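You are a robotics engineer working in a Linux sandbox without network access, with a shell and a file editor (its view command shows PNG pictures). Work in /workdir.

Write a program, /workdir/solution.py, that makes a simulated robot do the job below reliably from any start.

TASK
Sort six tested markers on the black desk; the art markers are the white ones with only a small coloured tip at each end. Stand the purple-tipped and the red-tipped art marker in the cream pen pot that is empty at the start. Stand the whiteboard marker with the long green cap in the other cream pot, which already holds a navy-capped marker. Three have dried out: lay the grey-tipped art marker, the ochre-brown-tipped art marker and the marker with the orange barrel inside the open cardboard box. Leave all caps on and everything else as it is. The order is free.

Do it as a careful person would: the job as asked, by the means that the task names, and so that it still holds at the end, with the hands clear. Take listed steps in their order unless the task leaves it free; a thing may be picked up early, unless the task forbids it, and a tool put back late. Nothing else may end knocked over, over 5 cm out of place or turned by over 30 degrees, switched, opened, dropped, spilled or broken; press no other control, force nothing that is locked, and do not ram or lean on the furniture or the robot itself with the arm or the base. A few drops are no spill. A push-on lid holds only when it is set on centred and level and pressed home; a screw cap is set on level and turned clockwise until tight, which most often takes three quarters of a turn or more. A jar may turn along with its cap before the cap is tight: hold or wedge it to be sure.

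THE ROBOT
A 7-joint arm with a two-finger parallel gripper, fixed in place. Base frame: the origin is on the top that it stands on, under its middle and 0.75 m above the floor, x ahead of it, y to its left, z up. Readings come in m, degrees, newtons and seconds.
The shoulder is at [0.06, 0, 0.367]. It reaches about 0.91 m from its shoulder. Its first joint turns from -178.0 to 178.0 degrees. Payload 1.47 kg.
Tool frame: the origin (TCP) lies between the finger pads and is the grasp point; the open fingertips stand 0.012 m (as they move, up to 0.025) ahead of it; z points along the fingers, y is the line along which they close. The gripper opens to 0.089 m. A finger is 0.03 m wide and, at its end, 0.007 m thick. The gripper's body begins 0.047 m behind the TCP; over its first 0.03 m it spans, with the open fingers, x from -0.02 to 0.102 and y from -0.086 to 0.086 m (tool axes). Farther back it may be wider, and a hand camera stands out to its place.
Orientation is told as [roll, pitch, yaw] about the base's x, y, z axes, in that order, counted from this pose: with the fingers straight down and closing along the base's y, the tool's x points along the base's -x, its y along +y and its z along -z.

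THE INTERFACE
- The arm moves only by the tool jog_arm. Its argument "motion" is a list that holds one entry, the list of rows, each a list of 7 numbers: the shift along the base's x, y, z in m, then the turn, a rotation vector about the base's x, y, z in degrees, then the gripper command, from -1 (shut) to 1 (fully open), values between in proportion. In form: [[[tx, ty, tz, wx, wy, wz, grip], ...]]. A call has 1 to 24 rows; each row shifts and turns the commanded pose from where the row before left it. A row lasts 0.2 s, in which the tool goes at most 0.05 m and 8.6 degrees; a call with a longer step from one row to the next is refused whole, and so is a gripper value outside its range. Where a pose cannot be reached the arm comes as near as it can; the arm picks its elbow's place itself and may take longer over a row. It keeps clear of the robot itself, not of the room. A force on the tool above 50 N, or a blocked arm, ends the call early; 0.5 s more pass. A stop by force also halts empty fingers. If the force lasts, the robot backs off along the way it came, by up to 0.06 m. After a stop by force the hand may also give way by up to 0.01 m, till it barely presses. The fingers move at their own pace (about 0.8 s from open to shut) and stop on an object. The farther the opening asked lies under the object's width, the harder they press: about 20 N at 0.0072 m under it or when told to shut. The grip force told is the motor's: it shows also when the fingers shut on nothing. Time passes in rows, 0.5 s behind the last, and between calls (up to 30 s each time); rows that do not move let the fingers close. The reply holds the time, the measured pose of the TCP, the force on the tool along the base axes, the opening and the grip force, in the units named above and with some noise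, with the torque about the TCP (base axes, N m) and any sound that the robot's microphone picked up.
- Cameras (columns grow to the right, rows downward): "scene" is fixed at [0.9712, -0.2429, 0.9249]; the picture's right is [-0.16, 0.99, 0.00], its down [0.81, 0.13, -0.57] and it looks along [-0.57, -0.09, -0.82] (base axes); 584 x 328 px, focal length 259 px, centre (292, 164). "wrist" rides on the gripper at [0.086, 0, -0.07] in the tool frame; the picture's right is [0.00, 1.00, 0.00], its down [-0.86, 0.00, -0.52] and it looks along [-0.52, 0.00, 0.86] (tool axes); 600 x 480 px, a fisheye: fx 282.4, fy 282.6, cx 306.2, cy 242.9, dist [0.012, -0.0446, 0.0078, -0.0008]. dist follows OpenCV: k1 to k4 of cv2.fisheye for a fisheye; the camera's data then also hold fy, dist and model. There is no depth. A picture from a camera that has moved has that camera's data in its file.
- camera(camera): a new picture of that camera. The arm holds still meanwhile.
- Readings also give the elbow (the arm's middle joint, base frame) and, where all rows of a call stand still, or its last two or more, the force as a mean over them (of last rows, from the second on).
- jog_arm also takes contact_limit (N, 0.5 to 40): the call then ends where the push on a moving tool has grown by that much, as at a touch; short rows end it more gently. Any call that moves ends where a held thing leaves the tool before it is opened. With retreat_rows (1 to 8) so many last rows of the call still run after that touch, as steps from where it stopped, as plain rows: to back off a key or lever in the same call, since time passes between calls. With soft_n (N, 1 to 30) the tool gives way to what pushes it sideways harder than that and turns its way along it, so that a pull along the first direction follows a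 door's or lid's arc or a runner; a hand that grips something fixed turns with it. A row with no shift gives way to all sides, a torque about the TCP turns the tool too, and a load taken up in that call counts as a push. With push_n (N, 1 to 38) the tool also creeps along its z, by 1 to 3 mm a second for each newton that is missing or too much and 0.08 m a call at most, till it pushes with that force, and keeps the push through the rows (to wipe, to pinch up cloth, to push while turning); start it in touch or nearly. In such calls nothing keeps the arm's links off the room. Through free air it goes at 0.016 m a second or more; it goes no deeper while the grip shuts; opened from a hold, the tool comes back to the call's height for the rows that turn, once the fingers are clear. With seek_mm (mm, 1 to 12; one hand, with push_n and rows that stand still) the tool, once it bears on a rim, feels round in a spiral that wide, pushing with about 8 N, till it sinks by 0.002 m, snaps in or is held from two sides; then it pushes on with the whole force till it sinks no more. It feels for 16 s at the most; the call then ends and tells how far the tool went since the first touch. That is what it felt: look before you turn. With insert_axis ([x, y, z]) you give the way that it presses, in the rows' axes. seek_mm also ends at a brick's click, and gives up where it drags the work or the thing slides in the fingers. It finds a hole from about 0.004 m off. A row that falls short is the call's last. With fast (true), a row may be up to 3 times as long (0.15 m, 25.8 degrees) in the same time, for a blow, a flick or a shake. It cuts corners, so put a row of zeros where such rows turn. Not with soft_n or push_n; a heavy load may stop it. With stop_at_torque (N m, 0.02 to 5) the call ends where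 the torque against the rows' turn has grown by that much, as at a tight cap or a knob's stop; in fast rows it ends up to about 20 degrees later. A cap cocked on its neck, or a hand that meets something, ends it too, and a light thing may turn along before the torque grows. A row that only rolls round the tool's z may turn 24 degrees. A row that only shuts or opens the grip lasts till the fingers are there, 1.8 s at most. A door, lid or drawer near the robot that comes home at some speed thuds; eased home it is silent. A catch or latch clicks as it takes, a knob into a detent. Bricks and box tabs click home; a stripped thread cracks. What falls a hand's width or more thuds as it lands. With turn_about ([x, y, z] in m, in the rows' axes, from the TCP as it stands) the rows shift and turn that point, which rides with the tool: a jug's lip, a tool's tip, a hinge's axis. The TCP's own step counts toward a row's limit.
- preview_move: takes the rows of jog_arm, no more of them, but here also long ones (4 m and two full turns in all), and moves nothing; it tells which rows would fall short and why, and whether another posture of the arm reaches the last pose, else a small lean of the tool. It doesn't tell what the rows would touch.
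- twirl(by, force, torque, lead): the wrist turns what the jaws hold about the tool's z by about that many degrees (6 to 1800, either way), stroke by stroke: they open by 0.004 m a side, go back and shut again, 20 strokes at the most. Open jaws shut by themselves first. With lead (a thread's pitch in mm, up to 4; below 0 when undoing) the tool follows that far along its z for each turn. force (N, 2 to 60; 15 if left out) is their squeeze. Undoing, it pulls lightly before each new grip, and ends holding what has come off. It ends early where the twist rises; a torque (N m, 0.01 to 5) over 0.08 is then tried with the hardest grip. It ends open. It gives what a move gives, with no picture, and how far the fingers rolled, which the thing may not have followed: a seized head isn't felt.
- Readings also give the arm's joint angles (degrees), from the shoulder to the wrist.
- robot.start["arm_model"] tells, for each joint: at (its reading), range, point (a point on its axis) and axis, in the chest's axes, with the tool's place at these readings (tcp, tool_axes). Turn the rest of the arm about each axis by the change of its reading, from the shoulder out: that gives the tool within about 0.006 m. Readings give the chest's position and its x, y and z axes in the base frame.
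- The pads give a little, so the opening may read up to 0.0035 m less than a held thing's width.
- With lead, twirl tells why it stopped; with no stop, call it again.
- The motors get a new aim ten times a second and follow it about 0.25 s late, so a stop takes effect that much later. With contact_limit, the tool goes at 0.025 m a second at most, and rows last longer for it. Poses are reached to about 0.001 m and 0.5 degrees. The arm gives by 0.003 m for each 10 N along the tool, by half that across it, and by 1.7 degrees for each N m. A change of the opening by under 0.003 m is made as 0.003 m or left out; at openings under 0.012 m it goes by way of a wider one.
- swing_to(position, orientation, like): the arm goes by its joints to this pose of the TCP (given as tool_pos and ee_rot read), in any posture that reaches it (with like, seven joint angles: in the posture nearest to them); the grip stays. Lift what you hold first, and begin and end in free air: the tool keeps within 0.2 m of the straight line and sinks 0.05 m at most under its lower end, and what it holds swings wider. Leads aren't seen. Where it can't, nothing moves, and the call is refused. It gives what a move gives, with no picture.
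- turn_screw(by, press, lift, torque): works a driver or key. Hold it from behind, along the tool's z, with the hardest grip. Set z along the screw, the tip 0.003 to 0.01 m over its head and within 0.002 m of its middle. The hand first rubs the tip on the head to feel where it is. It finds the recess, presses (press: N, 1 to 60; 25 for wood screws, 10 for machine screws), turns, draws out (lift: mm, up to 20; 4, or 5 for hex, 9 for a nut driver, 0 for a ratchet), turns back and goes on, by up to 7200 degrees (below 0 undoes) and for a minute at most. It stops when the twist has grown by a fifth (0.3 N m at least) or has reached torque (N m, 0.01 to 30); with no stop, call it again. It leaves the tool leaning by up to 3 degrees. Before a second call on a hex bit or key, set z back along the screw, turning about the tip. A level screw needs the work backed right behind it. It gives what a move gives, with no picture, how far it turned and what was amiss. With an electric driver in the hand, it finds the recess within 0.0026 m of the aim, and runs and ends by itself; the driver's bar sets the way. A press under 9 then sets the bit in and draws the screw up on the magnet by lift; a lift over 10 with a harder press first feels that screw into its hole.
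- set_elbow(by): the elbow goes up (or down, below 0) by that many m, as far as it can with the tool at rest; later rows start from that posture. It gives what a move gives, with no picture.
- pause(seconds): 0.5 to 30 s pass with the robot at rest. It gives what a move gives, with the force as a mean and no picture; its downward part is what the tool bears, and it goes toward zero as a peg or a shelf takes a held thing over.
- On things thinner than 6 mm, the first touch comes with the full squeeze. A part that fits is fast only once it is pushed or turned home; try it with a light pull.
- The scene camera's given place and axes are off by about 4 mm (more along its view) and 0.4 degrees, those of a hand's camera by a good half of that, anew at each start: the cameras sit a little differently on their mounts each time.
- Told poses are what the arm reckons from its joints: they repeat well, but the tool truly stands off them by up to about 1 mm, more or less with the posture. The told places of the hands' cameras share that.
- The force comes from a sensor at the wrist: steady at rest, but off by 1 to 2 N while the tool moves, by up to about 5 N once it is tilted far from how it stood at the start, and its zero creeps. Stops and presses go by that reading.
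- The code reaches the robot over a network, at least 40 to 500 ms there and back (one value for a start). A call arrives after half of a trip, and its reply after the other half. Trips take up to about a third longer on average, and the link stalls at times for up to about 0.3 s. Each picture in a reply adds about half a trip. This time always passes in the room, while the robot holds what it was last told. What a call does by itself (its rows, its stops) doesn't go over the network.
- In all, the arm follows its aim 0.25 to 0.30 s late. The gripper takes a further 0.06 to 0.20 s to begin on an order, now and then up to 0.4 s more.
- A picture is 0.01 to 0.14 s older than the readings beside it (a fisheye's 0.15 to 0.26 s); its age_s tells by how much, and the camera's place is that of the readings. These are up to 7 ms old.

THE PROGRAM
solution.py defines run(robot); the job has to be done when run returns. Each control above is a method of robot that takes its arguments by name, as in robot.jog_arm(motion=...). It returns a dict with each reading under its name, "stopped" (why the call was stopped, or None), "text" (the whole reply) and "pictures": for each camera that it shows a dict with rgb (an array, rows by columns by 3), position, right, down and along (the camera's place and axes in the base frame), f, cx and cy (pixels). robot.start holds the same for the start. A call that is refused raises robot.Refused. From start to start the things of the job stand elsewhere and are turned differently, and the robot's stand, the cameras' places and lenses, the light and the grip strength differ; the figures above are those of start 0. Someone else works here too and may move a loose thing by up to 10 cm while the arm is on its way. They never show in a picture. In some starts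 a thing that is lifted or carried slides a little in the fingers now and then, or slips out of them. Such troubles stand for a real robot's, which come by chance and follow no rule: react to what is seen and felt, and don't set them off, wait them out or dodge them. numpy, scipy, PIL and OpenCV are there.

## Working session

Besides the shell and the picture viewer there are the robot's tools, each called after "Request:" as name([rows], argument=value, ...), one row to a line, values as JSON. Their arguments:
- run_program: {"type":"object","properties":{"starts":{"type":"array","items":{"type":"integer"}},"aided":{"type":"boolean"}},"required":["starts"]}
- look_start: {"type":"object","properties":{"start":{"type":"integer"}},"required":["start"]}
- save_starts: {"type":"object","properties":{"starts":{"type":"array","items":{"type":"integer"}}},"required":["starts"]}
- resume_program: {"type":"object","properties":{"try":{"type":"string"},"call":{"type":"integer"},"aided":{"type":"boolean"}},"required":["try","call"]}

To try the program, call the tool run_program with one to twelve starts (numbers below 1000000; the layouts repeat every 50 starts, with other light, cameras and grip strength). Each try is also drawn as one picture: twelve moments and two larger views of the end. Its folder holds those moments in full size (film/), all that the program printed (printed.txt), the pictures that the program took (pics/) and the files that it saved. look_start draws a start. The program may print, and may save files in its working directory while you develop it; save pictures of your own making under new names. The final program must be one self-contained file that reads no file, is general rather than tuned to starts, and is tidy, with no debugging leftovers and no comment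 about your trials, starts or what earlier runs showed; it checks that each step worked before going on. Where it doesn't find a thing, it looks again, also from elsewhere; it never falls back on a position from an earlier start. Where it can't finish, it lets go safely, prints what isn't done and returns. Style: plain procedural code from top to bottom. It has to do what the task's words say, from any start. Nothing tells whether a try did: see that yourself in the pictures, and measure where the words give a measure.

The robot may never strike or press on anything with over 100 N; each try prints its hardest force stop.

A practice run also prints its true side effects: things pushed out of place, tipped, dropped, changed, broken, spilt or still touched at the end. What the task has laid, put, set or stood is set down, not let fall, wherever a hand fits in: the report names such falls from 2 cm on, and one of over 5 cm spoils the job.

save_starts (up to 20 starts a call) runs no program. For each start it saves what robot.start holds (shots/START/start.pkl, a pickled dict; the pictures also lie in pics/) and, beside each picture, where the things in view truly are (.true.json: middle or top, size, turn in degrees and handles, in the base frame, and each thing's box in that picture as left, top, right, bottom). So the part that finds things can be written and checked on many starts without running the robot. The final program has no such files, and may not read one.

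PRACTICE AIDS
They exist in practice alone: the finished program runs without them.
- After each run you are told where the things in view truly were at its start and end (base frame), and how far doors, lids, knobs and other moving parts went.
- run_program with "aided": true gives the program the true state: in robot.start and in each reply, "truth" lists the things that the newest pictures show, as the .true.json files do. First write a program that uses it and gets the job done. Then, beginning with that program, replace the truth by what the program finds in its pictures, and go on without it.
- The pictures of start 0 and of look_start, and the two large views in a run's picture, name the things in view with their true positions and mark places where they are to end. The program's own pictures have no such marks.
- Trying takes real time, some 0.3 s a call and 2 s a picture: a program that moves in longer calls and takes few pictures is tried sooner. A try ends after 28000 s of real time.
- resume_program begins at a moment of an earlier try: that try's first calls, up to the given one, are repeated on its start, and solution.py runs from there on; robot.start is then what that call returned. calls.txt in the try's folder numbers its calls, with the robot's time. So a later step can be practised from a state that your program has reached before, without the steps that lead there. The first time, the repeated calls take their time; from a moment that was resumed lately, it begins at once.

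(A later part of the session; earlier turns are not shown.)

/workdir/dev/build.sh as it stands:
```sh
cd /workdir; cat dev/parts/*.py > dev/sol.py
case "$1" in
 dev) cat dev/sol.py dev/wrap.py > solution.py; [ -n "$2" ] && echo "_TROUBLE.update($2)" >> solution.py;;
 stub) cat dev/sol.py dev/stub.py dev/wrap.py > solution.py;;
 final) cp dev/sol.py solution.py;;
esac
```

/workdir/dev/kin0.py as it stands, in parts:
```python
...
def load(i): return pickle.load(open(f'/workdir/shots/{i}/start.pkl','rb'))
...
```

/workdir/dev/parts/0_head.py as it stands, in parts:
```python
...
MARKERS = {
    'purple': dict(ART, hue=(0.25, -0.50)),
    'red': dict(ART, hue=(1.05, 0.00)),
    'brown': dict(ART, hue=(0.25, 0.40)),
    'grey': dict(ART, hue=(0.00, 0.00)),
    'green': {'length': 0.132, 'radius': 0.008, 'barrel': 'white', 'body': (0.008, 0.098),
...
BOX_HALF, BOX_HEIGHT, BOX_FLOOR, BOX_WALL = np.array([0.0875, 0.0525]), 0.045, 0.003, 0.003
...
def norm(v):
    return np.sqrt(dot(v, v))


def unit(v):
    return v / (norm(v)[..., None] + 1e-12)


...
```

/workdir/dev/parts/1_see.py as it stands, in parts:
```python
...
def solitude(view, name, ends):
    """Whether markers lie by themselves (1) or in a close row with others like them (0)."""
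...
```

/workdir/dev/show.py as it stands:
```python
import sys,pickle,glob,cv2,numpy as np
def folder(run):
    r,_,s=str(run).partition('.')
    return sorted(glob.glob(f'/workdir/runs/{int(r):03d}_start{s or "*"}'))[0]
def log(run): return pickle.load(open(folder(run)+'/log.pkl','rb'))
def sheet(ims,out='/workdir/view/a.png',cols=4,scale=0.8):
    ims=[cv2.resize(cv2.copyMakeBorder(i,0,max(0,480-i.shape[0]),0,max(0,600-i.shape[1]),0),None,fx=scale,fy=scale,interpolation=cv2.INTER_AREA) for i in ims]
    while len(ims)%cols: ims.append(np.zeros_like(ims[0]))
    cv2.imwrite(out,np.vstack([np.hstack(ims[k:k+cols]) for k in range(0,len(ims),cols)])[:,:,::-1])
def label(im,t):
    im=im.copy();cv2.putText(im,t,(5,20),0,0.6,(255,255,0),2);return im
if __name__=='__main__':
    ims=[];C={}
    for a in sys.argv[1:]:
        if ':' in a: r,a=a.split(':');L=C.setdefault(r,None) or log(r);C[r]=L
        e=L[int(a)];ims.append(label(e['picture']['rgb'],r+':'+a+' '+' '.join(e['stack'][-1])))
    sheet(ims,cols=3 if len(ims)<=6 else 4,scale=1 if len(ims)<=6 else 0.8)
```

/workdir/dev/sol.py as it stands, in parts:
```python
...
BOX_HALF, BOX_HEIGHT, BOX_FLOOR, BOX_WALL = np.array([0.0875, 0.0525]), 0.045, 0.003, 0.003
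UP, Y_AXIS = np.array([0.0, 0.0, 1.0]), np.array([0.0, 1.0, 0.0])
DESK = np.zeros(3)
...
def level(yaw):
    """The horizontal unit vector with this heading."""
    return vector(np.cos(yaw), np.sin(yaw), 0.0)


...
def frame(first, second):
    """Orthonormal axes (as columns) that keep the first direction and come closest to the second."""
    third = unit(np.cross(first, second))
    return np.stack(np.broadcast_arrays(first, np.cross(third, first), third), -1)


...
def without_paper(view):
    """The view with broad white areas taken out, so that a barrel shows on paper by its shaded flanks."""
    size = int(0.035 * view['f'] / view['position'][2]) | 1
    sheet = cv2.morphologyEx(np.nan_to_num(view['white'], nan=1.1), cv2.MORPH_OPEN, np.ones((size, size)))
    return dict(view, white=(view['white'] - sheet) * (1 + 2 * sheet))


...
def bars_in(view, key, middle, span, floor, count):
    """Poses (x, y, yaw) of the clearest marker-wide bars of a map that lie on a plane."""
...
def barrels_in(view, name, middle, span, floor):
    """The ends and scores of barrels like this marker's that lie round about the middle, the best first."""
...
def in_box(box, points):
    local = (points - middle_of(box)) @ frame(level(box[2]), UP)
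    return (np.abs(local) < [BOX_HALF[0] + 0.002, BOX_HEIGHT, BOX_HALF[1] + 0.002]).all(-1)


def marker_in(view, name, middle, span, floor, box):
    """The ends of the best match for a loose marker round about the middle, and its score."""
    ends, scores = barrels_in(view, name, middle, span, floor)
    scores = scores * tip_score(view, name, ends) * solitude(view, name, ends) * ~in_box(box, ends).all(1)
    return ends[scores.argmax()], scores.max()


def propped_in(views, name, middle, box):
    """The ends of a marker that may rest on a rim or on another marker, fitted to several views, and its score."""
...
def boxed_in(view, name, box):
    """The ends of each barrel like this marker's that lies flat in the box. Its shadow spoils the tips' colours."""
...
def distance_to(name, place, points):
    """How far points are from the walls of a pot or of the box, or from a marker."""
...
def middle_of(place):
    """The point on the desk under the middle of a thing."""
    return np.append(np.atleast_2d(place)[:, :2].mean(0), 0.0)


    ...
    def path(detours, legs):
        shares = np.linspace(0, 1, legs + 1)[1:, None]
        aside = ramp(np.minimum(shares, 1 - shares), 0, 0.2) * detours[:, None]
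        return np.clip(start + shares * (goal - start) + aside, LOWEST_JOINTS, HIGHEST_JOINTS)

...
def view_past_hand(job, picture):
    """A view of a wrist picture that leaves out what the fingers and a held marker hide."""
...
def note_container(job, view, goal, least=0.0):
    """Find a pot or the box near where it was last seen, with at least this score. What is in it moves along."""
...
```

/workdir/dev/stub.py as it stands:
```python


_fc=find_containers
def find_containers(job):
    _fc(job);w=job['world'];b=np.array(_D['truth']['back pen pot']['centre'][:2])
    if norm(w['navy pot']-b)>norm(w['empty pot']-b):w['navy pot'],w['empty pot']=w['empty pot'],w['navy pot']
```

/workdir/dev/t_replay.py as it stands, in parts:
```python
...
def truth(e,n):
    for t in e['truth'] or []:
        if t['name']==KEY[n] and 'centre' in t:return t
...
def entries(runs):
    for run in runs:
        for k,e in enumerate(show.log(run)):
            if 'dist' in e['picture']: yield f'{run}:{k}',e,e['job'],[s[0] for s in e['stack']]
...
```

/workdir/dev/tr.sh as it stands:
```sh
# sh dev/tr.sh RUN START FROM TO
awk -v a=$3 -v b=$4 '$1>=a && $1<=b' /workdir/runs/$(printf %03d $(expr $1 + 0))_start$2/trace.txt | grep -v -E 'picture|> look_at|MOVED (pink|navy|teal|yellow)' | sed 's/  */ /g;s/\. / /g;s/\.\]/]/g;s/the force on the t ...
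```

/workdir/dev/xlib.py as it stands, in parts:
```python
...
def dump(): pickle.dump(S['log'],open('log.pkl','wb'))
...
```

```bash
cd /workdir; cat dev/at.py; sh dev/tr.sh 20 253 236 277 | cut -c1-260 | tail -60; sh dev/tr.sh 20 262 55 100 | cut -c1-200 | grep -v swing
```

```text
"""python dev/at.py RUN.START:call call ... -> view/a.png"""
import sys;sys.path.insert(0,'/workdir/dev')
import show
ims=[]
for a in sys.argv[1:]:
    if ':' in a: r,a=a.split(':');L=show.log(r)
    e=min(L,key=lambda e:abs(e['call']-int(a)));ims.append(show.label(e['picture']['rgb'],f"{r}:{e['call']} "+' '.join(e['stack'][-1])))
show.sheet(ims,cols=3 if len(ims)<=6 else 4,scale=0.9 if len(ims)<=6 else 0.7)
238 504.9 jog [0.758 0.028 0.154] [ 4 49 -2 76 2 45 1] w 0.0888 F [-0.3 -0.8 0.4] 
239 506.8 swing [0.686 0.027 0.267] [ 5 21 -2 106 1 35 2] w 0.0888 
241 510.3 < note_marker grey True 0.82 ERR mm [ 0.8 -2.5 0.3] yaw 0.1 tilt 90/90
241 510.3 < find_markers True 
241 510.3 < plan_grip grey box (1, [0.421, 0.079], 3.001) 
241 510.3 > pick_up grey
241 510.3 > hover_over grey
242 510.3 jog [0.686 0.027 0.267] [ 5 22 -2 105 1 35 2] w 0.0316 F [-0.6 -0.7 0.2] 
243 515.3 swing [0.725 0.025 0.209] [10 40 -7 82 -7 51 54] w 0.0316 
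244 517.4 swing [0.741 0.021 0.154] [ 15 58 -11 60 -16 67 106] w 0.0316 
246 520.8 < has_stayed empty pot False 
246 520.8 < note_container empty pot False ERR mm [ 1.8 -0.4]
246 520.8 < note_marker grey True 0.81 ERR mm [-4 -1 0.3] yaw 0.1 tilt 90/90
246 520.8 < hover_over grey True 
247 520.8 jog [0.736 0.023 0.07 ] [ 15 66 -11 60 -16 60 109] w 0.0316 F [-0.5 -0.1 -0.5] 
248 527.2 jog [0.737 0.023 0.029] [ 15 72 -11 56 -15 58 109] w 0.0316 F [-0.6 -0.1 0.6] STOP stopped in row 15: 
249 531.3 jog [0.736 0.023 0.03 ] [ 15 71 -11 57 -15 58 110] w 0.0316 F [-0.6 -0.5 -0.8] 
250 532.6 jog [0.736 0.023 0.03 ] [ 15 71 -11 57 -15 58 110] w 0.0148 F [-0.6 -0.5 -0.7] 
251 534.0 jog [0.736 0.023 0.154] [ 16 57 -12 62 -15 66 106] w 0.0148 F [-0.6 -0.5 -1.2] 
251 536.1 < pick_up grey True 
251 536.1 > put_down box
251 536.1 < plan_rest grey box ([-0.001, -0.015, 3.182, 0.015, -0.216], 2.524) 
252 536.1 swing [0.621 0.052 0.197] [ 16 35 -6 90 -13 67 23] w 0.0148 
253 540.4 swing [0.472 0.076 0.222] [ 15 13 -0 118 -10 69 -60] w 0.0148 
254 543.1 swing [0.308 0.064 0.217] [ 18 -9 3 146 -7 71 -143] w 0.0148 
256 547.1 < note_held None ERR mm [-1.9 0.9 1.2] yaw 2.1 tilt 85/85
256 547.1 < note_container box True 0.83 ERR mm [-3.5 3.5] yaw 0.5
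256 547.1 < note_contents box None orange ERR mm [-3.5 0.1 -1 ] yaw -1.3 tilt 90/90 brown ERR mm [-1.7 2.6 -0.7] yaw 0.0 tilt 90/90
256 547.1 < plan_rest grey box ([-0.001, -0.015, 3.182, 0.015, -0.221], 2.438) 
256 547.1 > lower_onto box
257 547.1 swing [0.235 0.113 0.132] [ 8 -9 10 164 26 48 -131] w 0.0148 
259 552.6 < note_held None ERR mm [-1.3 0.8 1.3] yaw 0.0 tilt 90/90
259 552.6 < still_in_line box True 
260 552.6 jog [0.235 0.113 0.105] [ 8 -2 11 164 29 41 -134] w 0.0148 F [ 0.1 0.6 -0.3] 
262 557.4 < note_held None ERR mm [-0.6 1.2 1.1] yaw 0.5 tilt 90/90
262 557.4 < has_stayed box True 0.76 
262 557.4 < still_in_line box True 
263 557.4 jog [0.235 0.113 0.102] [ 9 -1 11 164 29 41 -134] w 0.0148 F [-0.1 0.6 -0.5] 
264 559.4 jog [0.234 0.113 0.044] [ 8 16 12 161 36 27 -141] w 0.0148 F [0 0.8 1.1] STOP stopped in row 22: 
265 564.7 MOVED grey-tipped art marker [0.235, 0.105, 0.02] [0.236, 0.105, 0.011] -141.0 -140.0 90
265 564.7 jog [0.235 0.112 0.044] [ 8 16 12 161 36 28 -141] w 0.0204 F [0 0.5 0.8] 
266 566.1 jog [0.235 0.114 0.132] [ 8 -9 11 164 26 48 -131] w 0.0204 F [ 0.2 0.5 -0.2] 
266 567.8 < lower_onto box True 
266 567.8 < put_down box True 
266 567.8 > check_inside grey box
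267 567.8 jog [0.235 0.114 0.132] [ 8 -9 11 164 26 48 -131] w 0.0888 F [ 0.2 0.7 -0.2] 
268 569.6 swing [0.284 0.09 0.16 ] [ 22 -10 -6 157 9 52 -160] w 0.0888 
270 572.7 < note_container box True 0.76 ERR mm [-3.5 3 ] yaw 0.2
270 572.7 < note_contents box None orange ERR mm [-4 0 -1] yaw -0.4 tilt 90/90 brown ERR mm [-4.3 1.1 -0.7] yaw -1.1 tilt 90/90 grey NOT SEEN
271 572.7 swing [0.293 0.024 0.136] [ -2 4 -9 151 24 60 -160] w 0.0888 
273 576.5 < note_container box True 0.73 ERR mm [-0 2] yaw 0.4
273 576.5 < note_contents box None orange ERR mm [-2.4 -0.8 -1 ] yaw 1.0 tilt 90/90 brown ERR mm [-2.2 1.5 -0.7] yaw -1.0 tilt 90/90 grey NOT SEEN
274 576.5 swing [0.28 0.139 0.16 ] [ 22 -2 13 149 -3 57 -136] w 0.0888 
276 580.4 < note_container box True 0.78 ERR mm [-3 2.5] yaw 0.1
276 580.4 < note_contents box None orange ERR mm [-3.2 -0.7 -1 ] yaw -0.0 tilt 90/90 brown ERR mm [-4.7 0.3 -0.7] yaw -1.1 tilt 90/90 grey NOT SEEN
276 580.4 < check_inside grey box False 
276 580.4 < sort_marker grey False 
276 580.4 > find_again grey
276 580.4 > find_nearby grey
277 580.4 swing [0.281 0.136 0.213] [ 51 -17 -12 152 -13 63 -148] w 0.0888 
 55 95.5 jog [0.401 0.097 0.028] [ 18 27 -3 157 -3 -14 5] w 0.0320 F [-0.4 0.3 0.2] 
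 56 96.8 jog [0.401 0.097 0.028] [ 18 27 -3 157 -3 -14 5] w 0.0156 F [-0.5 0.4 0.7] 
 57 98.0 jog [0.399 0.096 0.154] [ 18 -6 -2 162 -3 14 4] w 0.0156 F [-0.5 0.4 0.4] 
 57 99.9 < pick_up orange True 
 57 99.9 > put_down box
 57 99.9 < plan_rest orange box ([-0.002, 0.02, 3.173, 0.003, -0.171], 1.529) 
 61 107.3 < note_held None ERR mm [-2.6 0.7 0 ] yaw -2.6 tilt 91/91
 61 107.3 < note_container box True 0.72 ERR mm [-4.3 4 ] yaw -0.6
 61 107.3 < note_contents box None 
 61 107.3 < note_cap True ERR mm [-2.6 0.7 0 ] yaw -2.6 tilt 91/91
 61 107.3 < plan_rest orange box ([-0.002, 0.02, 3.123, 0.003, -0.198], 1.561) 
 61 107.3 > lower_onto box
 62 107.3 TESTDROP orange [ 0.296 -0.031 0.131]
 62 113.3 < lower_onto box False 
 62 113.3 < put_down box False 
 62 113.3 > put_back
 62 113.3 < put_back None 
 62 113.3 < sort_marker orange False 
 62 113.3 > find_again orange
 62 113.3 > find_nearby orange
 63 113.3 jog [ 0.296 -0.031 0.131] [ -10 -8 4 163 -4 40 -140] w 0.0888 F [-0.3 0 0.1] 
 76 127.8 < note_marker purple True 0.85 ERR mm [-0.6 1 0.3] yaw 0.0 tilt 90/90
 76 127.8 < note_marker orange False 0.55 ERR mm [ 4.3 4.7 -4 ] yaw 56.4 tilt 90/90
 76 127.8 < note_marker purple True 0.85 ERR mm [-0.5 1.5 0.3] yaw -0.0 tilt 90/90
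 76 127.8 < note_marker orange True 0.76 ERR mm [-17.4 12.5 -4 ] yaw 0.3 tilt 90/90
 76 127.8 < note_marker orange True 0.68 ERR mm [-16.6 10.6 -4 ] yaw 0.2 tilt 90/90
 76 127.8 < note_marker purple True 0.86 ERR mm [1.4 2 0.3] yaw -0.2 tilt 90/90
 76 127.8 < note_marker orange True 0.65 ERR mm [-14.9 13.7 -4 ] yaw -1.9 tilt 90/90
 76 127.8 < propped_in orange ([[0.333, -0.077, 0.018], [0.226, 0.024, 0.008]], 0.696) 
 76 127.8 < propped_in orange ([[0.333, -0.077, 0.015], [0.226, 0.024, 0.008]], 0.696) 
 76 127.8 < find_nearby orange True ERR mm [-14.9 13.7 -4 ] yaw -1.9 tilt 90/90
 76 127.8 < find_again orange True 
 76 127.8 > sort_marker purple
 76 127.8 < plan_grip purple empty pot (1, [0.695, 0.025], 0.150) 
 76 127.8 > pick_up purple
 76 127.8 > hover_over purple
 77 127.8 jog [ 0.306 -0.122 0.186] [ -58 -14 22 156 25 54 -161] w 0.0320 F [-0.8 0.9 0.4] 
 83 148.5 < has_stayed box True 0.57 
 83 148.5 < has_stayed empty pot True 0.75 
 83 148.5 < note_marker green True 0.83 ERR mm [ 0.1 -3.2 0 ] yaw -0.2 tilt 90/90
 83 148.5 < note_marker red True 0.87 ERR mm [-1.9 -4.3 0.3] yaw -0.1 tilt 90/90
 83 148.5 < note_marker purple True 0.82 ERR mm [-1.5 -3.1 0.3] yaw -0.4 tilt 90/90
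 83 148.5 < hover_over purple True 
 84 148.5 jog [0.539 0.122 0.071] [ 40 45 -14 103 -30 58 140] w 0.0320 F [ 0.6 -1.9 0.3] 
 85 154.7 jog [0.539 0.122 0.029] [ 40 50 -14 101 -30 54 142] w 0.0320 F [ 0.4 -1.7 0.6] STOP stopped in row 15: 
 86 158.5 jog [0.539 0.121 0.03 ] [ 39 50 -14 101 -30 54 142] w 0.0320 F [ 0.5 -1.9 0.2] 
 87 159.6 jog [0.539 0.121 0.03 ] [ 39 50 -14 101 -30 54 142] w 0.0148 F [ 0.5 -1.9 0 ] 
 88 160.8 jog [0.538 0.121 0.155] [ 42 34 -15 106 -29 65 136] w 0.0148 F [ 0.7 -2 -0.4] 
 88 162.7 < pick_up purple True 
 88 162.7 > put_down empty pot
 88 162.7 < plan_rest purple empty pot ([0.015, 0.003, 1.846, 0.0, 0.016, 0.006], 0.046) 
 91 167.0 < note_held None ERR mm [ 0.9 -2.5 0 ] yaw 9.3 tilt 63/61
 91 167.0 < note_container empty pot True 0.77 ERR mm [-1.6 -3.4]
 91 167.0 < note_contents empty pot None 
 91 167.0 < plan_rest purple empty pot ([0.016, 0.003, 1.846, 0.0, 0.017, 0.006], 0.046) 
 91 167.0 > lower_onto empty pot
 94 172.2 < note_held None ERR mm [-1.9 -0.7 -2.4] yaw 49.3 tilt 1/1
 94 172.2 < still_in_line empty pot True 
 95 172.2 jog [0.74 0.186 0.257] [ 16 32 5 109 30 -12 150] w 0.0148 F [ 0 -0.8 0.3] 
 97 178.4 < note_held None ERR mm [-1.8 -1.5 -2.4] yaw 41.8 tilt 2/1
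 97 178.4 < has_stayed empty pot True 0.63 
 97 178.4 < still_in_line empty pot True 
 98 178.4 jog [0.739 0.186 0.25 ] [ 14 33 7 109 30 -13 150] w 0.0148 F [ 0.5 -0.5 0.6] 
 99 180.0 jog [0.74 0.183 0.136] [ 5 51 18 105 23 -27 149] w 0.0148 F [-0.2 -0.5 0.5] 
100 185.5 jog [0.739 0.183 0.136] [ 5 51 18 105 23 -27 149] w 0.0208 F [ 0 -0.6 0.7] 
```

```bash
cd /workdir; python dev/at.py 20.253:270 273 276 20.262:66 69 72
```

```text
(no output)
```

View /workdir/view/a.png

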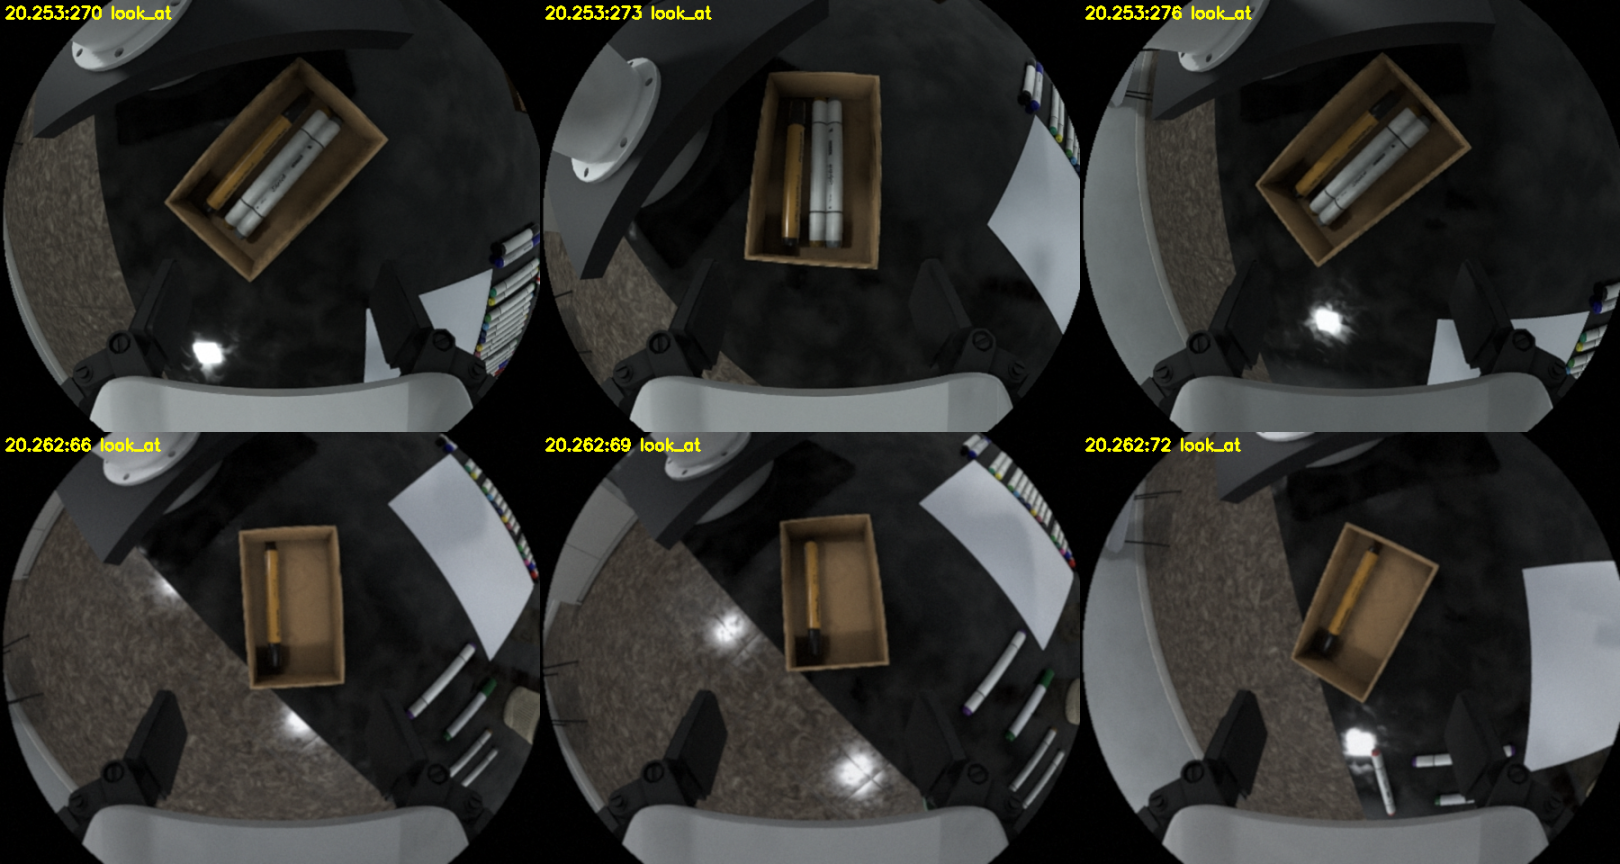

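```bash
cd /workdir; cat dev/show.py | head -40; cat dev/t_boxed.py | head -50; cat > /tmp/a.py <<'E'
import sys;sys.path.insert(0,'/workdir/dev')
import show,sol
from sol import *
np.set_printoptions(precision=3,suppress=True,linewidth=200)
L=show.log('20.253')
for e in L:
    if e['call'] in (270,273,276,293,296,299):
        job=e['job'];v=view_past_hand(job,e['picture']);note_container(job,v,'box');box=job['world']['box']
        F=frame(level(box[2]),UP)
        print(e['call'],'bars',[np.round((np.append(b[:2],0)-middle_of(box))@F,3)[2] for b in bars_in(v,'white',box,0.1,BOX_FLOOR*UP,20)])
        ends,sc=barrels_in(v,'grey',box,0.1,BOX_FLOOR*UP)
        print([(round(float(((x.mean(0)-middle_of(box))@F)[2]),3),round(float(s),2)) for x,s in zip(ends,sc)][:14])
E
python /tmp/a.py
```

```text
import sys,pickle,glob,cv2,numpy as np
def folder(run):
    r,_,s=str(run).partition('.')
    return sorted(glob.glob(f'/workdir/runs/{int(r):03d}_start{s or "*"}'))[0]
def log(run): return pickle.load(open(folder(run)+'/log.pkl','rb'))
def sheet(ims,out='/workdir/view/a.png',cols=4,scale=0.8):
    ims=[cv2.resize(cv2.copyMakeBorder(i,0,max(0,480-i.shape[0]),0,max(0,600-i.shape[1]),0),None,fx=scale,fy=scale,interpolation=cv2.INTER_AREA) for i in ims]
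    while len(ims)%cols: ims.append(np.zeros_like(ims[0]))
    cv2.imwrite(out,np.vstack([np.hstack(ims[k:k+cols]) for k in range(0,len(ims),cols)])[:,:,::-1])
def label(im,t):
    im=im.copy();cv2.putText(im,t,(5,20),0,0.6,(255,255,0),2);return im
if __name__=='__main__':
    ims=[];C={}
    for a in sys.argv[1:]:
        if ':' in a: r,a=a.split(':');L=C.setdefault(r,None) or log(r);C[r]=L
        e=L[int(a)];ims.append(label(e['picture']['rgb'],r+':'+a+' '+' '.join(e['stack'][-1])))
    sheet(ims,cols=3 if len(ims)<=6 else 4,scale=1 if len(ims)<=6 else 0.8)
from t_replay import *
for tag,e,job,st in entries(sys.argv[1:]):
    if not(('look_at' in st) and any(s[-1]=='box' for s in e['stack'][-2:])):continue
    t=truth(e,'box')
    if not t:continue
    box=np.array([*t['centre'][:2],np.radians(t['yaw'])]);v=view_past_hand(job,e['picture']);out=[]
    for n,group in(('orange',['orange']),('grey',['grey','brown'])):
        T=[m for m in group if truth(e,m) and in_box(box,np.array(truth(e,m)['centre'])) and truth(e,m)['centre'][2]<0.04]
        ends,sc=barrels_in(v,n,box,0.1,BOX_FLOOR);f=[]
        for w,s in zip(ends,sc):
            if s>0.25 and all(distance_to(n,o,w.mean(0))>0.002 for o,_ in f):f.append((w,s))
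        out.append('%s %d: '%(n,len(T))+' '.join('%.2f%s%s'%(s,'' if in_box(box,w).all() else '(out)','[%.0f]'%min([norm(merr(e,m,w)[:2]) for m in T]+[99])) for w,s in f))
    print(tag,job['held'],' | '.join(out))
270 bars [np.float64(0.001), np.float64(0.017), np.float64(-0.06), np.float64(0.008), np.float64(0.057), np.float64(-0.025), np.float64(-0.003), np.float64(0.022), np.float64(-0.005), np.float64(-0.012), np.float64(0.005), np.float64(0.033), np.float64(0.056), np.float64(-0.059), np.float64(-0.016), np.float64(0.015), np.float64(-0.016), np.float64(-0.021), np.float64(-0.015), np.float64(0.044)]
[(-0.002, 0.67), (-0.002, 0.67), (-0.002, 0.67), (-0.002, 0.67), (0.017, 0.39), (0.017, 0.39), (0.056, 0.38), (0.056, 0.38), (-0.059, 0.31), (-0.059, 0.31), (0.057, 0.3), (0.057, 0.3), (-0.06, 0.26), (-0.06, 0.26)]
273 bars [np.float64(-0.001), np.float64(0.015), np.float64(-0.025), np.float64(-0.063), np.float64(-0.008), np.float64(0.02), np.float64(0.057), np.float64(-0.061), np.float64(0.006), np.float64(0.038), np.float64(-0.003), np.float64(-0.027), np.float64(0.016), np.float64(-0.004), np.float64(0.011), np.float64(0.054), np.float64(-0.013), np.float64(0.004), np.float64(0.035), np.float64(-0.068)]
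[(-0.002, 0.65), (-0.002, 0.65), (-0.002, 0.65), (-0.002, 0.65), (0.016, 0.59), (0.016, 0.59), (0.016, 0.59), (0.016, 0.59), (0.055, 0.37), (0.055, 0.37), (0.055, 0.37), (0.055, 0.37), (-0.011, 0.35), (-0.011, 0.35)]
276 bars [np.float64(-0.002), np.float64(0.015), np.float64(0.002), np.float64(0.02), np.float64(-0.002), np.float64(-0.003), np.float64(0.051), np.float64(0.011), np.float64(-0.066), np.float64(-0.012), np.float64(0.011), np.float64(0.03), np.float64(0.052), np.float64(-0.026), np.float64(0.04), np.float64(0.035), np.float64(0.052), np.float64(-0.064), np.float64(0.031), np.float64(-0.023)]
[(-0.003, 0.68), (-0.003, 0.68), (-0.003, 0.68), (-0.003, 0.68), (0.015, 0.6), (0.015, 0.6), (0.016, 0.59), (0.016, 0.59), (-0.002, 0.36), (-0.002, 0.36), (-0.066, 0.25), (-0.066, 0.25), (0.001, 0.25), (0.001, 0.25)]
293 bars [np.float64(0.001), np.float64(0.017), np.float64(-0.057), np.float64(0.025), np.float64(-0.025), np.float64(0.015), np.float64(0.059), np.float64(0.001), np.float64(0.016), np.float64(-0.001), np.float64(-0.011), np.float64(0.035), np.float64(-0.058), np.float64(-0.014), np.float64(-0.012), np.float64(0.059), np.float64(0.059), np.float64(-0.01), np.float64(-0.022), np.float64(0.048)]
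[(-0.001, 0.68), (-0.001, 0.68), (-0.001, 0.68), (-0.001, 0.68), (0.017, 0.55), (0.017, 0.55), (0.017, 0.55), (0.017, 0.55), (0.059, 0.39), (0.059, 0.39), (0.019, 0.38), (0.019, 0.38), (-0.0, 0.36), (-0.0, 0.36)]
296 bars [np.float64(0.0), np.float64(0.017), np.float64(-0.025), np.float64(-0.061), np.float64(-0.009), np.float64(0.057), np.float64(-0.004), np.float64(0.014), np.float64(-0.059), np.float64(0.016), np.float64(-0.0), np.float64(-0.026), np.float64(0.027), np.float64(0.057), np.float64(0.003), np.float64(-0.01), np.float64(0.058), np.float64(0.037), np.float64(-0.016), np.float64(0.029)]
[(-0.002, 0.63), (-0.002, 0.63), (-0.002, 0.63), (-0.002, 0.63), (0.016, 0.57), (0.016, 0.57), (0.016, 0.57), (0.016, 0.57), (0.056, 0.38), (0.056, 0.38), (0.057, 0.29), (0.057, 0.29), (-0.001, 0.26), (-0.001, 0.26)]
299 bars [np.float64(-0.002), np.float64(0.015), np.float64(0.002), np.float64(0.023), np.float64(-0.005), np.float64(0.005), np.float64(0.013), np.float64(-0.064), np.float64(0.052), np.float64(0.033), np.float64(-0.004), np.float64(0.005), np.float64(0.053), np.float64(-0.025), np.float64(0.035), np.float64(-0.015), np.float64(0.032), np.float64(-0.062), np.float64(0.052), np.float64(0.016)]
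[(-0.002, 0.66), (-0.002, 0.66), (-0.003, 0.66), (-0.003, 0.66), (0.015, 0.58), (0.015, 0.58), (0.016, 0.58), (0.016, 0.58), (-0.064, 0.38), (-0.064, 0.38), (0.017, 0.36), (0.017, 0.36), (0.05, 0.35), (0.05, 0.35)]
```

```bash
cd /workdir; cat dev/t_replay.py; cat > dev/t_boxed2.py <<'E'
from t_replay import *
import pickle
R=[]
for tag,e,job,st in entries(sys.argv[1:]):
    if not(('look_at' in st) and any(s[-1]=='box' for s in e['stack'][-2:])):continue
    t=truth(e,'box')
    if not t or 'box' not in job['world']:continue
    v=view_past_hand(job,e['picture'])
    if not note_container(job,v,'box'):continue
    box=job['world']['box']
    for n,group in(('orange',['orange']),('grey',['grey','brown'])):
        ends,sc=barrels_in(v,n,box,0.1,BOX_FLOOR*UP);f=[]
        for w,s in zip(ends,sc):
            if s>0.3 and in_box(box,w).all() and all(distance_to(n,o,w.mean(0))>0.002 for o,_ in f):f.append((w,s))
        for w,s in f:
            near=[(norm(np.array(truth(e,m)['centre'])[:2]-w.mean(0)[:2]),truth(e,m)['centre'][2],truth(e,m)['tilt'],m) for m in group if truth(e,m)]
            R.append((tag,n,job['held'],s,*(min(near) if near else (1,0,0,''))))
pickle.dump(R,open('/tmp/boxed%s.pkl'%sys.argv[1],'wb'))
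E
cd dev; (python t_boxed2.py 11 15 19 & python t_boxed2.py 16 17 18 20; wait); ls /tmp/boxed*
```

```text
"""Replay detectors on logged pictures: python dev/t_replay.py what run run ..."""
import sys;sys.path.insert(0,'dev')
from sol import *
import show,copy
np.set_printoptions(precision=1,suppress=True,linewidth=200)
KEY={'purple':'purple-tipped art marker','red':'red-tipped art marker','brown':'brown-tipped art marker','grey':'grey-tipped art marker','green':'green-capped Fernsteep whiteboard marker','orange':'orange permanent marker','empty pot':'front pen pot','navy pot':'back pen pot','box':'cardboard box'}
def truth(e,n):
    for t in e['truth'] or []:
        if t['name']==KEY[n] and 'centre' in t:return t
def merr(e,n,w):
    t=truth(e,n)
    if t is None or w is None:return None
    a=unit(w[1]-w[0]);m=w.mean(0)-a*{'green':0.005,'orange':0.0028}.get(n,0)
    return 1e3*(m-t['centre'])
def entries(runs):
    for run in runs:
        for k,e in enumerate(show.log(run)):
            if 'dist' in e['picture']: yield f'{run}:{k}',e,e['job'],[s[0] for s in e['stack']]
if __name__=='__main__':
  what=sys.argv[1]
  for tag,e,job,st in entries(sys.argv[2:]):
    if what=='orange':
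        t=truth(e,'orange')
        if t is None:continue
        if job['held']=='orange':
            w,s=held_in(make_view(e['picture'],job['white']),'orange',*tool_pose(job),job['in hand']);print(tag,'held %.2f'%s,merr(e,'orange',carried(*tool_pose(job),w)))
        elif ('check_inside',) [0] in st and e['stack'][-2][-1]=='box':
            w,s=marker_in(view_past_hand(job,e['picture']),'orange',job['world']['box'],0.1,BOX_FLOOR,(0,-0.3,0.3));print(tag,'box %.2f'%s,merr(e,'orange',w))
        elif 'find_markers' in st and t['centre'][2]<0.01 or e['stack'][-1]==('hover_over','orange') and t['centre'][2]<0.01:
            w,s=marker_in(view_past_hand(job,e['picture']),'orange',np.array(t['centre']),0.2);print(tag,'desk %.2f'%s,merr(e,'orange',w))
    if what=='box':
        t=truth(e,'box')
        if t is None or 'box' not in job['world'] or not (any(s[-1]=='box' for s in e['stack'][-2:])):continue
        if job['reading']['tool_pos'][2]<0.07:continue
        f=boxes_in(view_past_hand(job,e['picture']),job['world']['box'],0.14)
        if f:print(tag,st[-1],job['held'],'%.2f'%f[0][1],1e3*(f[0][0][:2]-t['centre'][:2]),'%.1f'%((np.degrees(f[0][0][2])-t['yaw']+90)%180-90))
/tmp/boxed11.pkl
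/tmp/boxed16.pkl
```

```bash
cd /workdir; ls -la /tmp/boxed*; python - <<'E'
import pickle
for f in ('11','16'):print(len(pickle.load(open('/tmp/boxed%s.pkl'%f,'rb'))))
E
cat > /tmp/tags.sh <<'E'
for r in "$@"; do for d in /workdir/runs/$(printf %03d $r)_start*; do echo -n "$r.${d##*start} "; done; done
E
sed -i "s#'/tmp/boxed%s.pkl'%sys.argv\[1\]#'/tmp/boxed%s.pkl'%sys.argv[1].split('.')[0]#" dev/t_boxed2.py
(python dev/t_boxed2.py $(sh /tmp/tags.sh 11 15 19) & python dev/t_boxed2.py $(sh /tmp/tags.sh 16 17 18 20); wait) 2>&1 | tail
```

```text
-rw-r--r-- 1 agent agent 3617 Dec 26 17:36 /tmp/boxed11.pkl
-rw-r--r-- 1 agent agent 5044 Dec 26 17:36 /tmp/boxed16.pkl
55
77
```

```bash
cd /workdir; python - <<'E'
import pickle,numpy as np
R=sum((pickle.load(open('/tmp/boxed%s.pkl'%f,'rb')) for f in ('11','16')),[])
print(len(R))
for n in ('grey','orange'):
    good=[r for r in R if r[1]==n and r[4]<0.014 and r[5]<0.016]
    bad=[r for r in R if r[1]==n and not(r[4]<0.014 and r[5]<0.016)]
    print(n,'good',len(good),np.round(np.percentile([r[3] for r in good],[0,1,3,5,10,25,50]),2))
    print(' low',[(r[0],r[2],round(r[3],2),round(1e3*r[4])) for r in sorted(good,key=lambda r:r[3])[:25]])
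    print(' bad',[(r[0],r[2],round(r[3],2),round(1e3*r[4]),r[5],r[6]) for r in sorted(bad,key=lambda r:-r[3])[:25]])
E
```

```text
503
grey good 232 [0.5  0.55 0.56 0.58 0.65 0.7  0.72]
 low [('19.227:41', None, np.float64(0.5), 5), ('16.201:95', 'orange', np.float64(0.52), 5), ('20.253:54', None, np.float64(0.55), 4), ('18.204:77', 'orange', np.float64(0.56), 5), ('20.253:83', None, np.float64(0.56), 4), ('20.253:113', None, np.float64(0.56), 3), ('20.253:114', None, np.float64(0.56), 4), ('18.204:54', None, np.float64(0.56), 4), ('18.204:101', 'orange', np.float64(0.57), 6), ('20.253:55', None, np.float64(0.57), 3), ('20.253:84', None, np.float64(0.57), 4), ('20.253:112', None, np.float64(0.57), 3), ('20.253:56', None, np.float64(0.58), 3), ('20.253:85', None, np.float64(0.58), 4), ('18.204:85', 'orange', np.float64(0.58), 5), ('18.204:97', None, np.float64(0.59), 5), ('20.253:48', None, np.float64(0.59), 3), ('20.253:49', None, np.float64(0.6), 3), ('17.205:38', None, np.float64(0.6), 11), ('18.204:83', 'orange', np.float64(0.6), 4), ('15.163:21', None, np.float64(0.62), 2), ('20.253:55', None, np.float64(0.63), 3), ('18.204:96', None, np.float64(0.63), 5), ('20.253:114', None, np.float64(0.65), 7), ('20.253:113', None, np.float64(0.65), 6)]
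 bad [('18.204:55', None, np.float64(0.73), 3, 0.032, 107), ('18.204:97', None, np.float64(0.71), 5, 0.032, 107), ('18.204:79', 'orange', np.float64(0.69), 6, 0.032, 107), ('17.205:38', None, np.float64(0.68), 13, 0.02, 83), ('19.236:13', 'grey', np.float64(0.57), 104, 0.211, 106), ('17.213:102', None, np.float64(0.56), 4, 0.032, 107), ('18.204:85', 'orange', np.float64(0.52), 33, 0.032, 107), ('18.204:101', 'orange', np.float64(0.51), 31, 0.032, 107), ('18.204:104', None, np.float64(0.51), 25, 0.032, 107), ('17.200:51', None, np.float64(0.5), 20, 0.033, 108), ('18.204:83', 'orange', np.float64(0.49), 31, 0.032, 107), ('11.50:53', 'grey', np.float64(0.49), 10, 0.032, 72), ('11.50:56', 'grey', np.float64(0.48), 12, 0.032, 72), ('15.155:8', 'orange', np.float64(0.47), 351, 0.007, 90), ('18.204:49', 'grey', np.float64(0.47), 30, 0.032, 107), ('18.204:54', None, np.float64(0.47), 24, 0.032, 107), ('11.50:64', None, np.float64(0.47), 9, 0.032, 72), ('11.50:59', None, np.float64(0.47), 9, 0.032, 72), ('19.236:18', 'brown', np.float64(0.47), 43, 0.011, 90), ('11.50:35', None, np.float64(0.46), 10, 0.032, 72), ('11.50:34', None, np.float64(0.46), 22, 0.032, 72), ('11.88:42', None, np.float64(0.43), 18, 0.011, 90), ('17.200:50', None, np.float64(0.43), 20, 0.033, 108), ('18.204:96', None, np.float64(0.42), 25, 0.032, 107), ('20.262:44', None, np.float64(0.41), 44, 0.011, 90)]
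orange good 221 [0.47 0.53 0.59 0.66 0.73 0.79 0.82]
 low [('17.200:52', None, np.float64(0.47), 6), ('17.200:50', None, np.float64(0.48), 3), ('17.200:58', 'grey', np.float64(0.52), 4), ('17.200:45', 'grey', np.float64(0.55), 4), ('11.75:39', 'brown', np.float64(0.55), 2), ('11.50:33', None, np.float64(0.56), 4), ('17.200:61', None, np.float64(0.58), 2), ('19.227:31', 'brown', np.float64(0.59), 5), ('18.200:53', 'grey', np.float64(0.6), 4), ('17.200:51', None, np.float64(0.65), 2), ('11.53:29', 'brown', np.float64(0.66), 5), ('19.214:13', 'grey', np.float64(0.66), 3), ('18.200:47', 'grey', np.float64(0.67), 4), ('19.238:35', 'grey', np.float64(0.67), 2), ('19.238:28', 'brown', np.float64(0.68), 2), ('17.200:39', 'brown', np.float64(0.68), 4), ('18.200:34', 'brown', np.float64(0.69), 4), ('11.50:35', None, np.float64(0.69), 4), ('11.50:41', None, np.float64(0.69), 4), ('18.200:40', 'brown', np.float64(0.7), 4), ('11.50:30', 'brown', np.float64(0.71), 5), ('19.202:11', None, np.float64(0.72), 3), ('20.256:30', 'brown', np.float64(0.73), 3), ('20.256:37', 'grey', np.float64(0.73), 3), ('19.202:36', None, np.float64(0.74), 4)]
 bad [('11.88:42', None, np.float64(0.83), 20, 0.012, 90), ('11.88:37', None, np.float64(0.81), 20, 0.012, 90), ('17.205:31', None, np.float64(0.8), 18, 0.012, 90), ('11.88:34', 'brown', np.float64(0.8), 19, 0.012, 90), ('18.204:104', None, np.float64(0.77), 4, 0.019, 96)]
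```

```bash
cd /workdir; python - <<'E'
import sys; sys.path.insert(0,'dev'); from ed import sub
sub('2','''def in_box(box, points):
    local = (points - middle_of(box)) @ frame(level(box[2]), UP)
    return (np.abs(local) < [BOX_HALF[0] + 0.002, BOX_HEIGHT, BOX_HALF[1] + 0.002]).all(-1)
''','''def in_box(name, ends, box):
    """Whether markers lie down in the box, judged by their barrels."""
    barrel = ends[..., :1, :] + np.array(MARKERS[name]['body'])[:, None] * unit(ends[..., 1:, :] - ends[..., :1, :])
    local = (barrel - middle_of(box)) @ frame(level(box[2]), UP)
    return (np.abs(local) < [BOX_HALF[0] - 0.003, 0.75 * BOX_HEIGHT, BOX_HALF[1] + 0.002]).all((-2, -1))
''')
sub('2','''solitude(view, name, ends) * ~in_box(box, ends).all(1)''','''solitude(view, name, ends) * ~in_box(name, ends, box)''')
sub('2','''solitude(views[0], name, ends) * ~in_box(box, ends).all(1)''','''solitude(views[0], name, ends) * ~in_box(name, ends, box)''')
sub('2','''    """The ends of each barrel like this marker's that lies flat in the box. Its shadow spoils the tips' colours."""''',
'''    """The ends of each barrel like this marker's that lies flat in the box.

    Its shadow spoils the tips' colours, and a barrel that touches another shows less clearly.
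    """''')
sub('2','''        if score > 0.6 and distinct and in_box(box, ends).all():''','''        if score > (0.52 if found else 0.6) and distinct and in_box(name, ends, box):''')
E
grep -n "in_box" dev/parts/*
```

```text
dev/parts/2_find.py:56:def in_box(name, ends, box):
dev/parts/2_find.py:66:    scores = scores * tip_score(view, name, ends) * solitude(view, name, ends) * ~in_box(name, ends, box)
dev/parts/2_find.py:82:        return np.mean(fits, 0) * solitude(views[0], name, ends) * ~in_box(name, ends, box)
dev/parts/2_find.py:99:        if score > (0.52 if found else 0.6) and distinct and in_box(name, ends, box):
```

```bash
cd /workdir; ls runs/020_start256; grep -c . runs/020_start256/calls.txt; for r in 9 10 11 12 13 14 15 19; do for d in runs/$(printf %03d $r)_start*; do n=$(grep -c "left the tool\|slipped\|has left" $d/trace.txt); m=$(grep -c SLID $d/trace.txt); [ "$n$m" != "00" ] && echo "$d lost $n slid $m"; done; done; grep -h "left the tool\|slipped\|has left\|STOP the" runs/01[1-59]*/trace.txt | cut -c1-220
```

```text
calls.txt
film
film.png
log.pkl
pics
printed.txt
solution.py
trace.txt
236
runs/012_start101 lost 1 slid 0
runs/012_start116 lost 0 slid 1
runs/013_start101 lost  slid 
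runs/014_start107 lost 1 slid 0
runs/014_start109 lost 0 slid 1
runs/014_start115 lost 0 slid 1
runs/015_start150 lost 3 slid 0
runs/015_start151 lost 1 slid 1
runs/015_start152 lost 4 slid 0
runs/015_start153 lost 2 slid 0
runs/015_start155 lost 1 slid 0
runs/015_start161 lost 0 slid 1
runs/015_start163 lost 2 slid 0
runs/015_start177 lost 1 slid 0
runs/019_start202 lost 0 slid 2
175 304.3     swing [0.368 0.052 0.225] [  4.  -6.  -1. 141.  11.  65. 146.] w 0.0000  STOP the held thing left the tool; the commanded pose is now the measured one
186 307.6     swing [0.322 0.15  0.232] [ 22.  -8.   1. 141.  10.  68. 144.] w 0.0000  STOP the held thing left the tool; the commanded pose is now the measured one
134 252.2     swing [ 0.762 -0.264  0.301] [-36.  73.  17.  19.  28.  83.  95.] w 0.0000 OFF [  1.  17.   1. -31.  -5.  14.   5.] STOP the held thing left the tool (test)
158 296.7    jog [ 0.563 -0.489  0.154] [-50.  62.   3.  52.  13.  68. -98.] w 0.0000 F [-0.8  0.   0.5] STOP the held thing left the tool (test) 
218 414.7    jog [ 0.485 -0.473  0.153] [-40.  44.  -8.  84.  -4.  53.  93.] w 0.0000 F [-0.6 -0.3  0.4] STOP the held thing left the tool (test) 
166 342.4     swing [ 0.295 -0.035  0.131] [  16.   -9.  -13.  165.  -32.   41. -163.] w 0.0000  STOP the held thing left the tool (test)
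 92 153.7    jog [ 0.641 -0.057  0.154] [-15.  30.   6. 133. -10. -25.  -0.] w 0.0000 F [-1.   0.5  1. ] STOP the held thing left the tool (test) 
142 250.2     swing [0.783 0.273 0.242] [14. 73. 11. 22.  8. 73. -7.] w 0.0000 OFF [  2.  16.  -1. -29.  -1.  13.   2.] STOP the held thing left the tool (test)
238 403.8     swing [0.657 0.09  0.208] [ 12.  40.   0.  79. -11.  70.  24.] w 0.0000  STOP the held thing left the tool (test)
297 520.5     swing [0.641 0.052 0.204] [ 9. 35. -2. 87. -5. 66. 18.] w 0.0000  STOP the held thing left the tool (test)
137 238.8     swing [0.837 0.353 0.302] [  28.   73.   -8.   22.   -7.   48. -155.] w 0.0000 OFF [ -5.  10.   2. -19.   1.   8.  -4.] STOP the held thing left the tool (test)
178 314.4     swing [0.341 0.056 0.218] [  29.   -7.   -8.  143.  -15.   68. -150.] w 0.0000  STOP the held thing left the tool (test)
153 292.2    jog [0.701 0.073 0.154] [ 11.  47.  -1.  77. -13.  59. 107.] w 0.0000 F [ 0.2 -0.2 -0.2] STOP the held thing left the tool (test) 
122 215.4     swing [ 0.311 -0.106  0.321] [ -19.  -17.   -0.  134.   -4.   87. -125.] w 0.0000  STOP the held thing left the tool (test)
133 239.2     swing [ 0.288 -0.206  0.172] [-12.   4. -23. 140. -11.  61.  99.] w 0.0316 OFF [  3.  -4.   7.   0.  -3.   2. -62.] STOP the force on the tool passed its limit at 50 N (the readings are from after the stop)
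135 242.0     swing [ 0.284 -0.219  0.242] [-22.  -7. -14. 138. -15.  70. 148.] w 0.0888  STOP the force on the tool passed its limit at 50 N (the readings are from after the stop); the
179 328.2     swing [0.28  0.201 0.315] [ 24. -11.  14. 129.   6.  88. 129.] w 0.0000  STOP the held thing left the tool (test)
228 425.2     swing [ 0.274 -0.237  0.21 ] [-24.  -1. -17. 138. -12.  66. 162.] w 0.0320  STOP the force on the tool passed its limit at 50 N (the readings are from after the stop); the
230 432.1     swing [ 0.269 -0.216  0.206] [-23.  -2. -16. 140. -11.  67. 162.] w 0.0852 OFF [ 22.   6. -15.   4.  -4.  -5.   3.] STOP the force on the tool passed its limit at 51 N (the readings are from after the stop)
234 438.5     swing [ 0.253 -0.235  0.16 ] [-14.   6. -29. 141. -10.  59. 163.] w 0.0316  STOP the force on the tool passed its limit at 50 N (the readings are from after the stop); the
236 445.4     swing [ 0.268 -0.218  0.225] [-25.  -7. -13. 142. -14.  67. 158.] w 0.0868  STOP the force on the tool passed its limit at 50 N (the readings are from after the stop); the
240 452.1     swing [ 0.257 -0.232  0.16 ] [-13.   6. -29. 140.  -9.  59. 161.] w 0.0320  STOP the force on the tool passed its limit at 50 N (the readings are from after the stop); the
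242 459.2     swing [ 0.257 -0.213  0.176] [-13.   2. -29. 141.  -8.  63. 161.] w 0.0872 OFF [ 32.  11. -26.   6.  -0. -10.   1.] STOP the force on the tool passed its limit at 50 N (the readings are from after the stop)
246 465.6     swing [ 0.258 -0.227  0.165] [-13.   5. -30. 140.  -8.  60. 161.] w 0.0320  STOP the arm was blocked; the commanded pose is now the measured one
248 472.3     swing [ 0.262 -0.217  0.199] [-12.  -2. -28. 141. -11.  65. 161.] w 0.0803 OFF [ 14.   5. -14.   6.   1.  -8.   3.] STOP the force on the tool passed its limit at 50 N (the readings are from after the stop)
209 379.6     swing [0.355 0.19  0.251] [  26.  -11.    7.  141.    0.   58. -137.] w 0.0000  STOP the held thing left the tool (test)grep: runs/013_start101/trace.txt: No such file or directory
grep: runs/013_start101/trace.txt: No such file or directory
```

```bash
cd /workdir; sh dev/build.sh dev; tail -2 solution.py; cat > /tmp/a.py <<'E'
import sys;sys.path.insert(0,'/workdir/dev')
import show,sol
from sol import *
np.set_printoptions(precision=3,suppress=True,linewidth=200)
L=show.log('20.253')
for e in L:
    if e['call'] in (270,273,276):
        job=e['job'];v=view_past_hand(job,e['picture']);note_container(job,v,'box');print(len(boxed_in(v,'grey',job['world']['box'])),len(boxed_in(v,'orange',job['world']['box'])))
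L=show.log('20.262');V=[]
for e in L:
    if 63<e['call']<77:
        job=e['job'];v=without_paper(view_past_hand(job,e['picture']));V.append(v);print(e['call'],marker_in(v,'orange',middle_of(job['world']['orange']),0.3,DESK,job['world']['box'])[1])
print(propped_in(V,'orange',middle_of(job['world']['orange']),job['world']['box']))
E
python /tmp/a.py
```

```text
    finally:
        _F.close();_pk.dump(_D['log'],open('log.pkl','wb'));print('cpu %.0f real %.0f'%(_time.process_time(),_time.time()-t0))
1 1
2 1
2 1
66 0.17257251783282493
69 0.28503348434732667
72 0.296627316280872
76 0.20882939267219722
(array([[ 0.24 ,  0.01 ,  0.008],
       [ 0.345, -0.088,  0.04 ]]), np.float64(0.7067801875226621))
```

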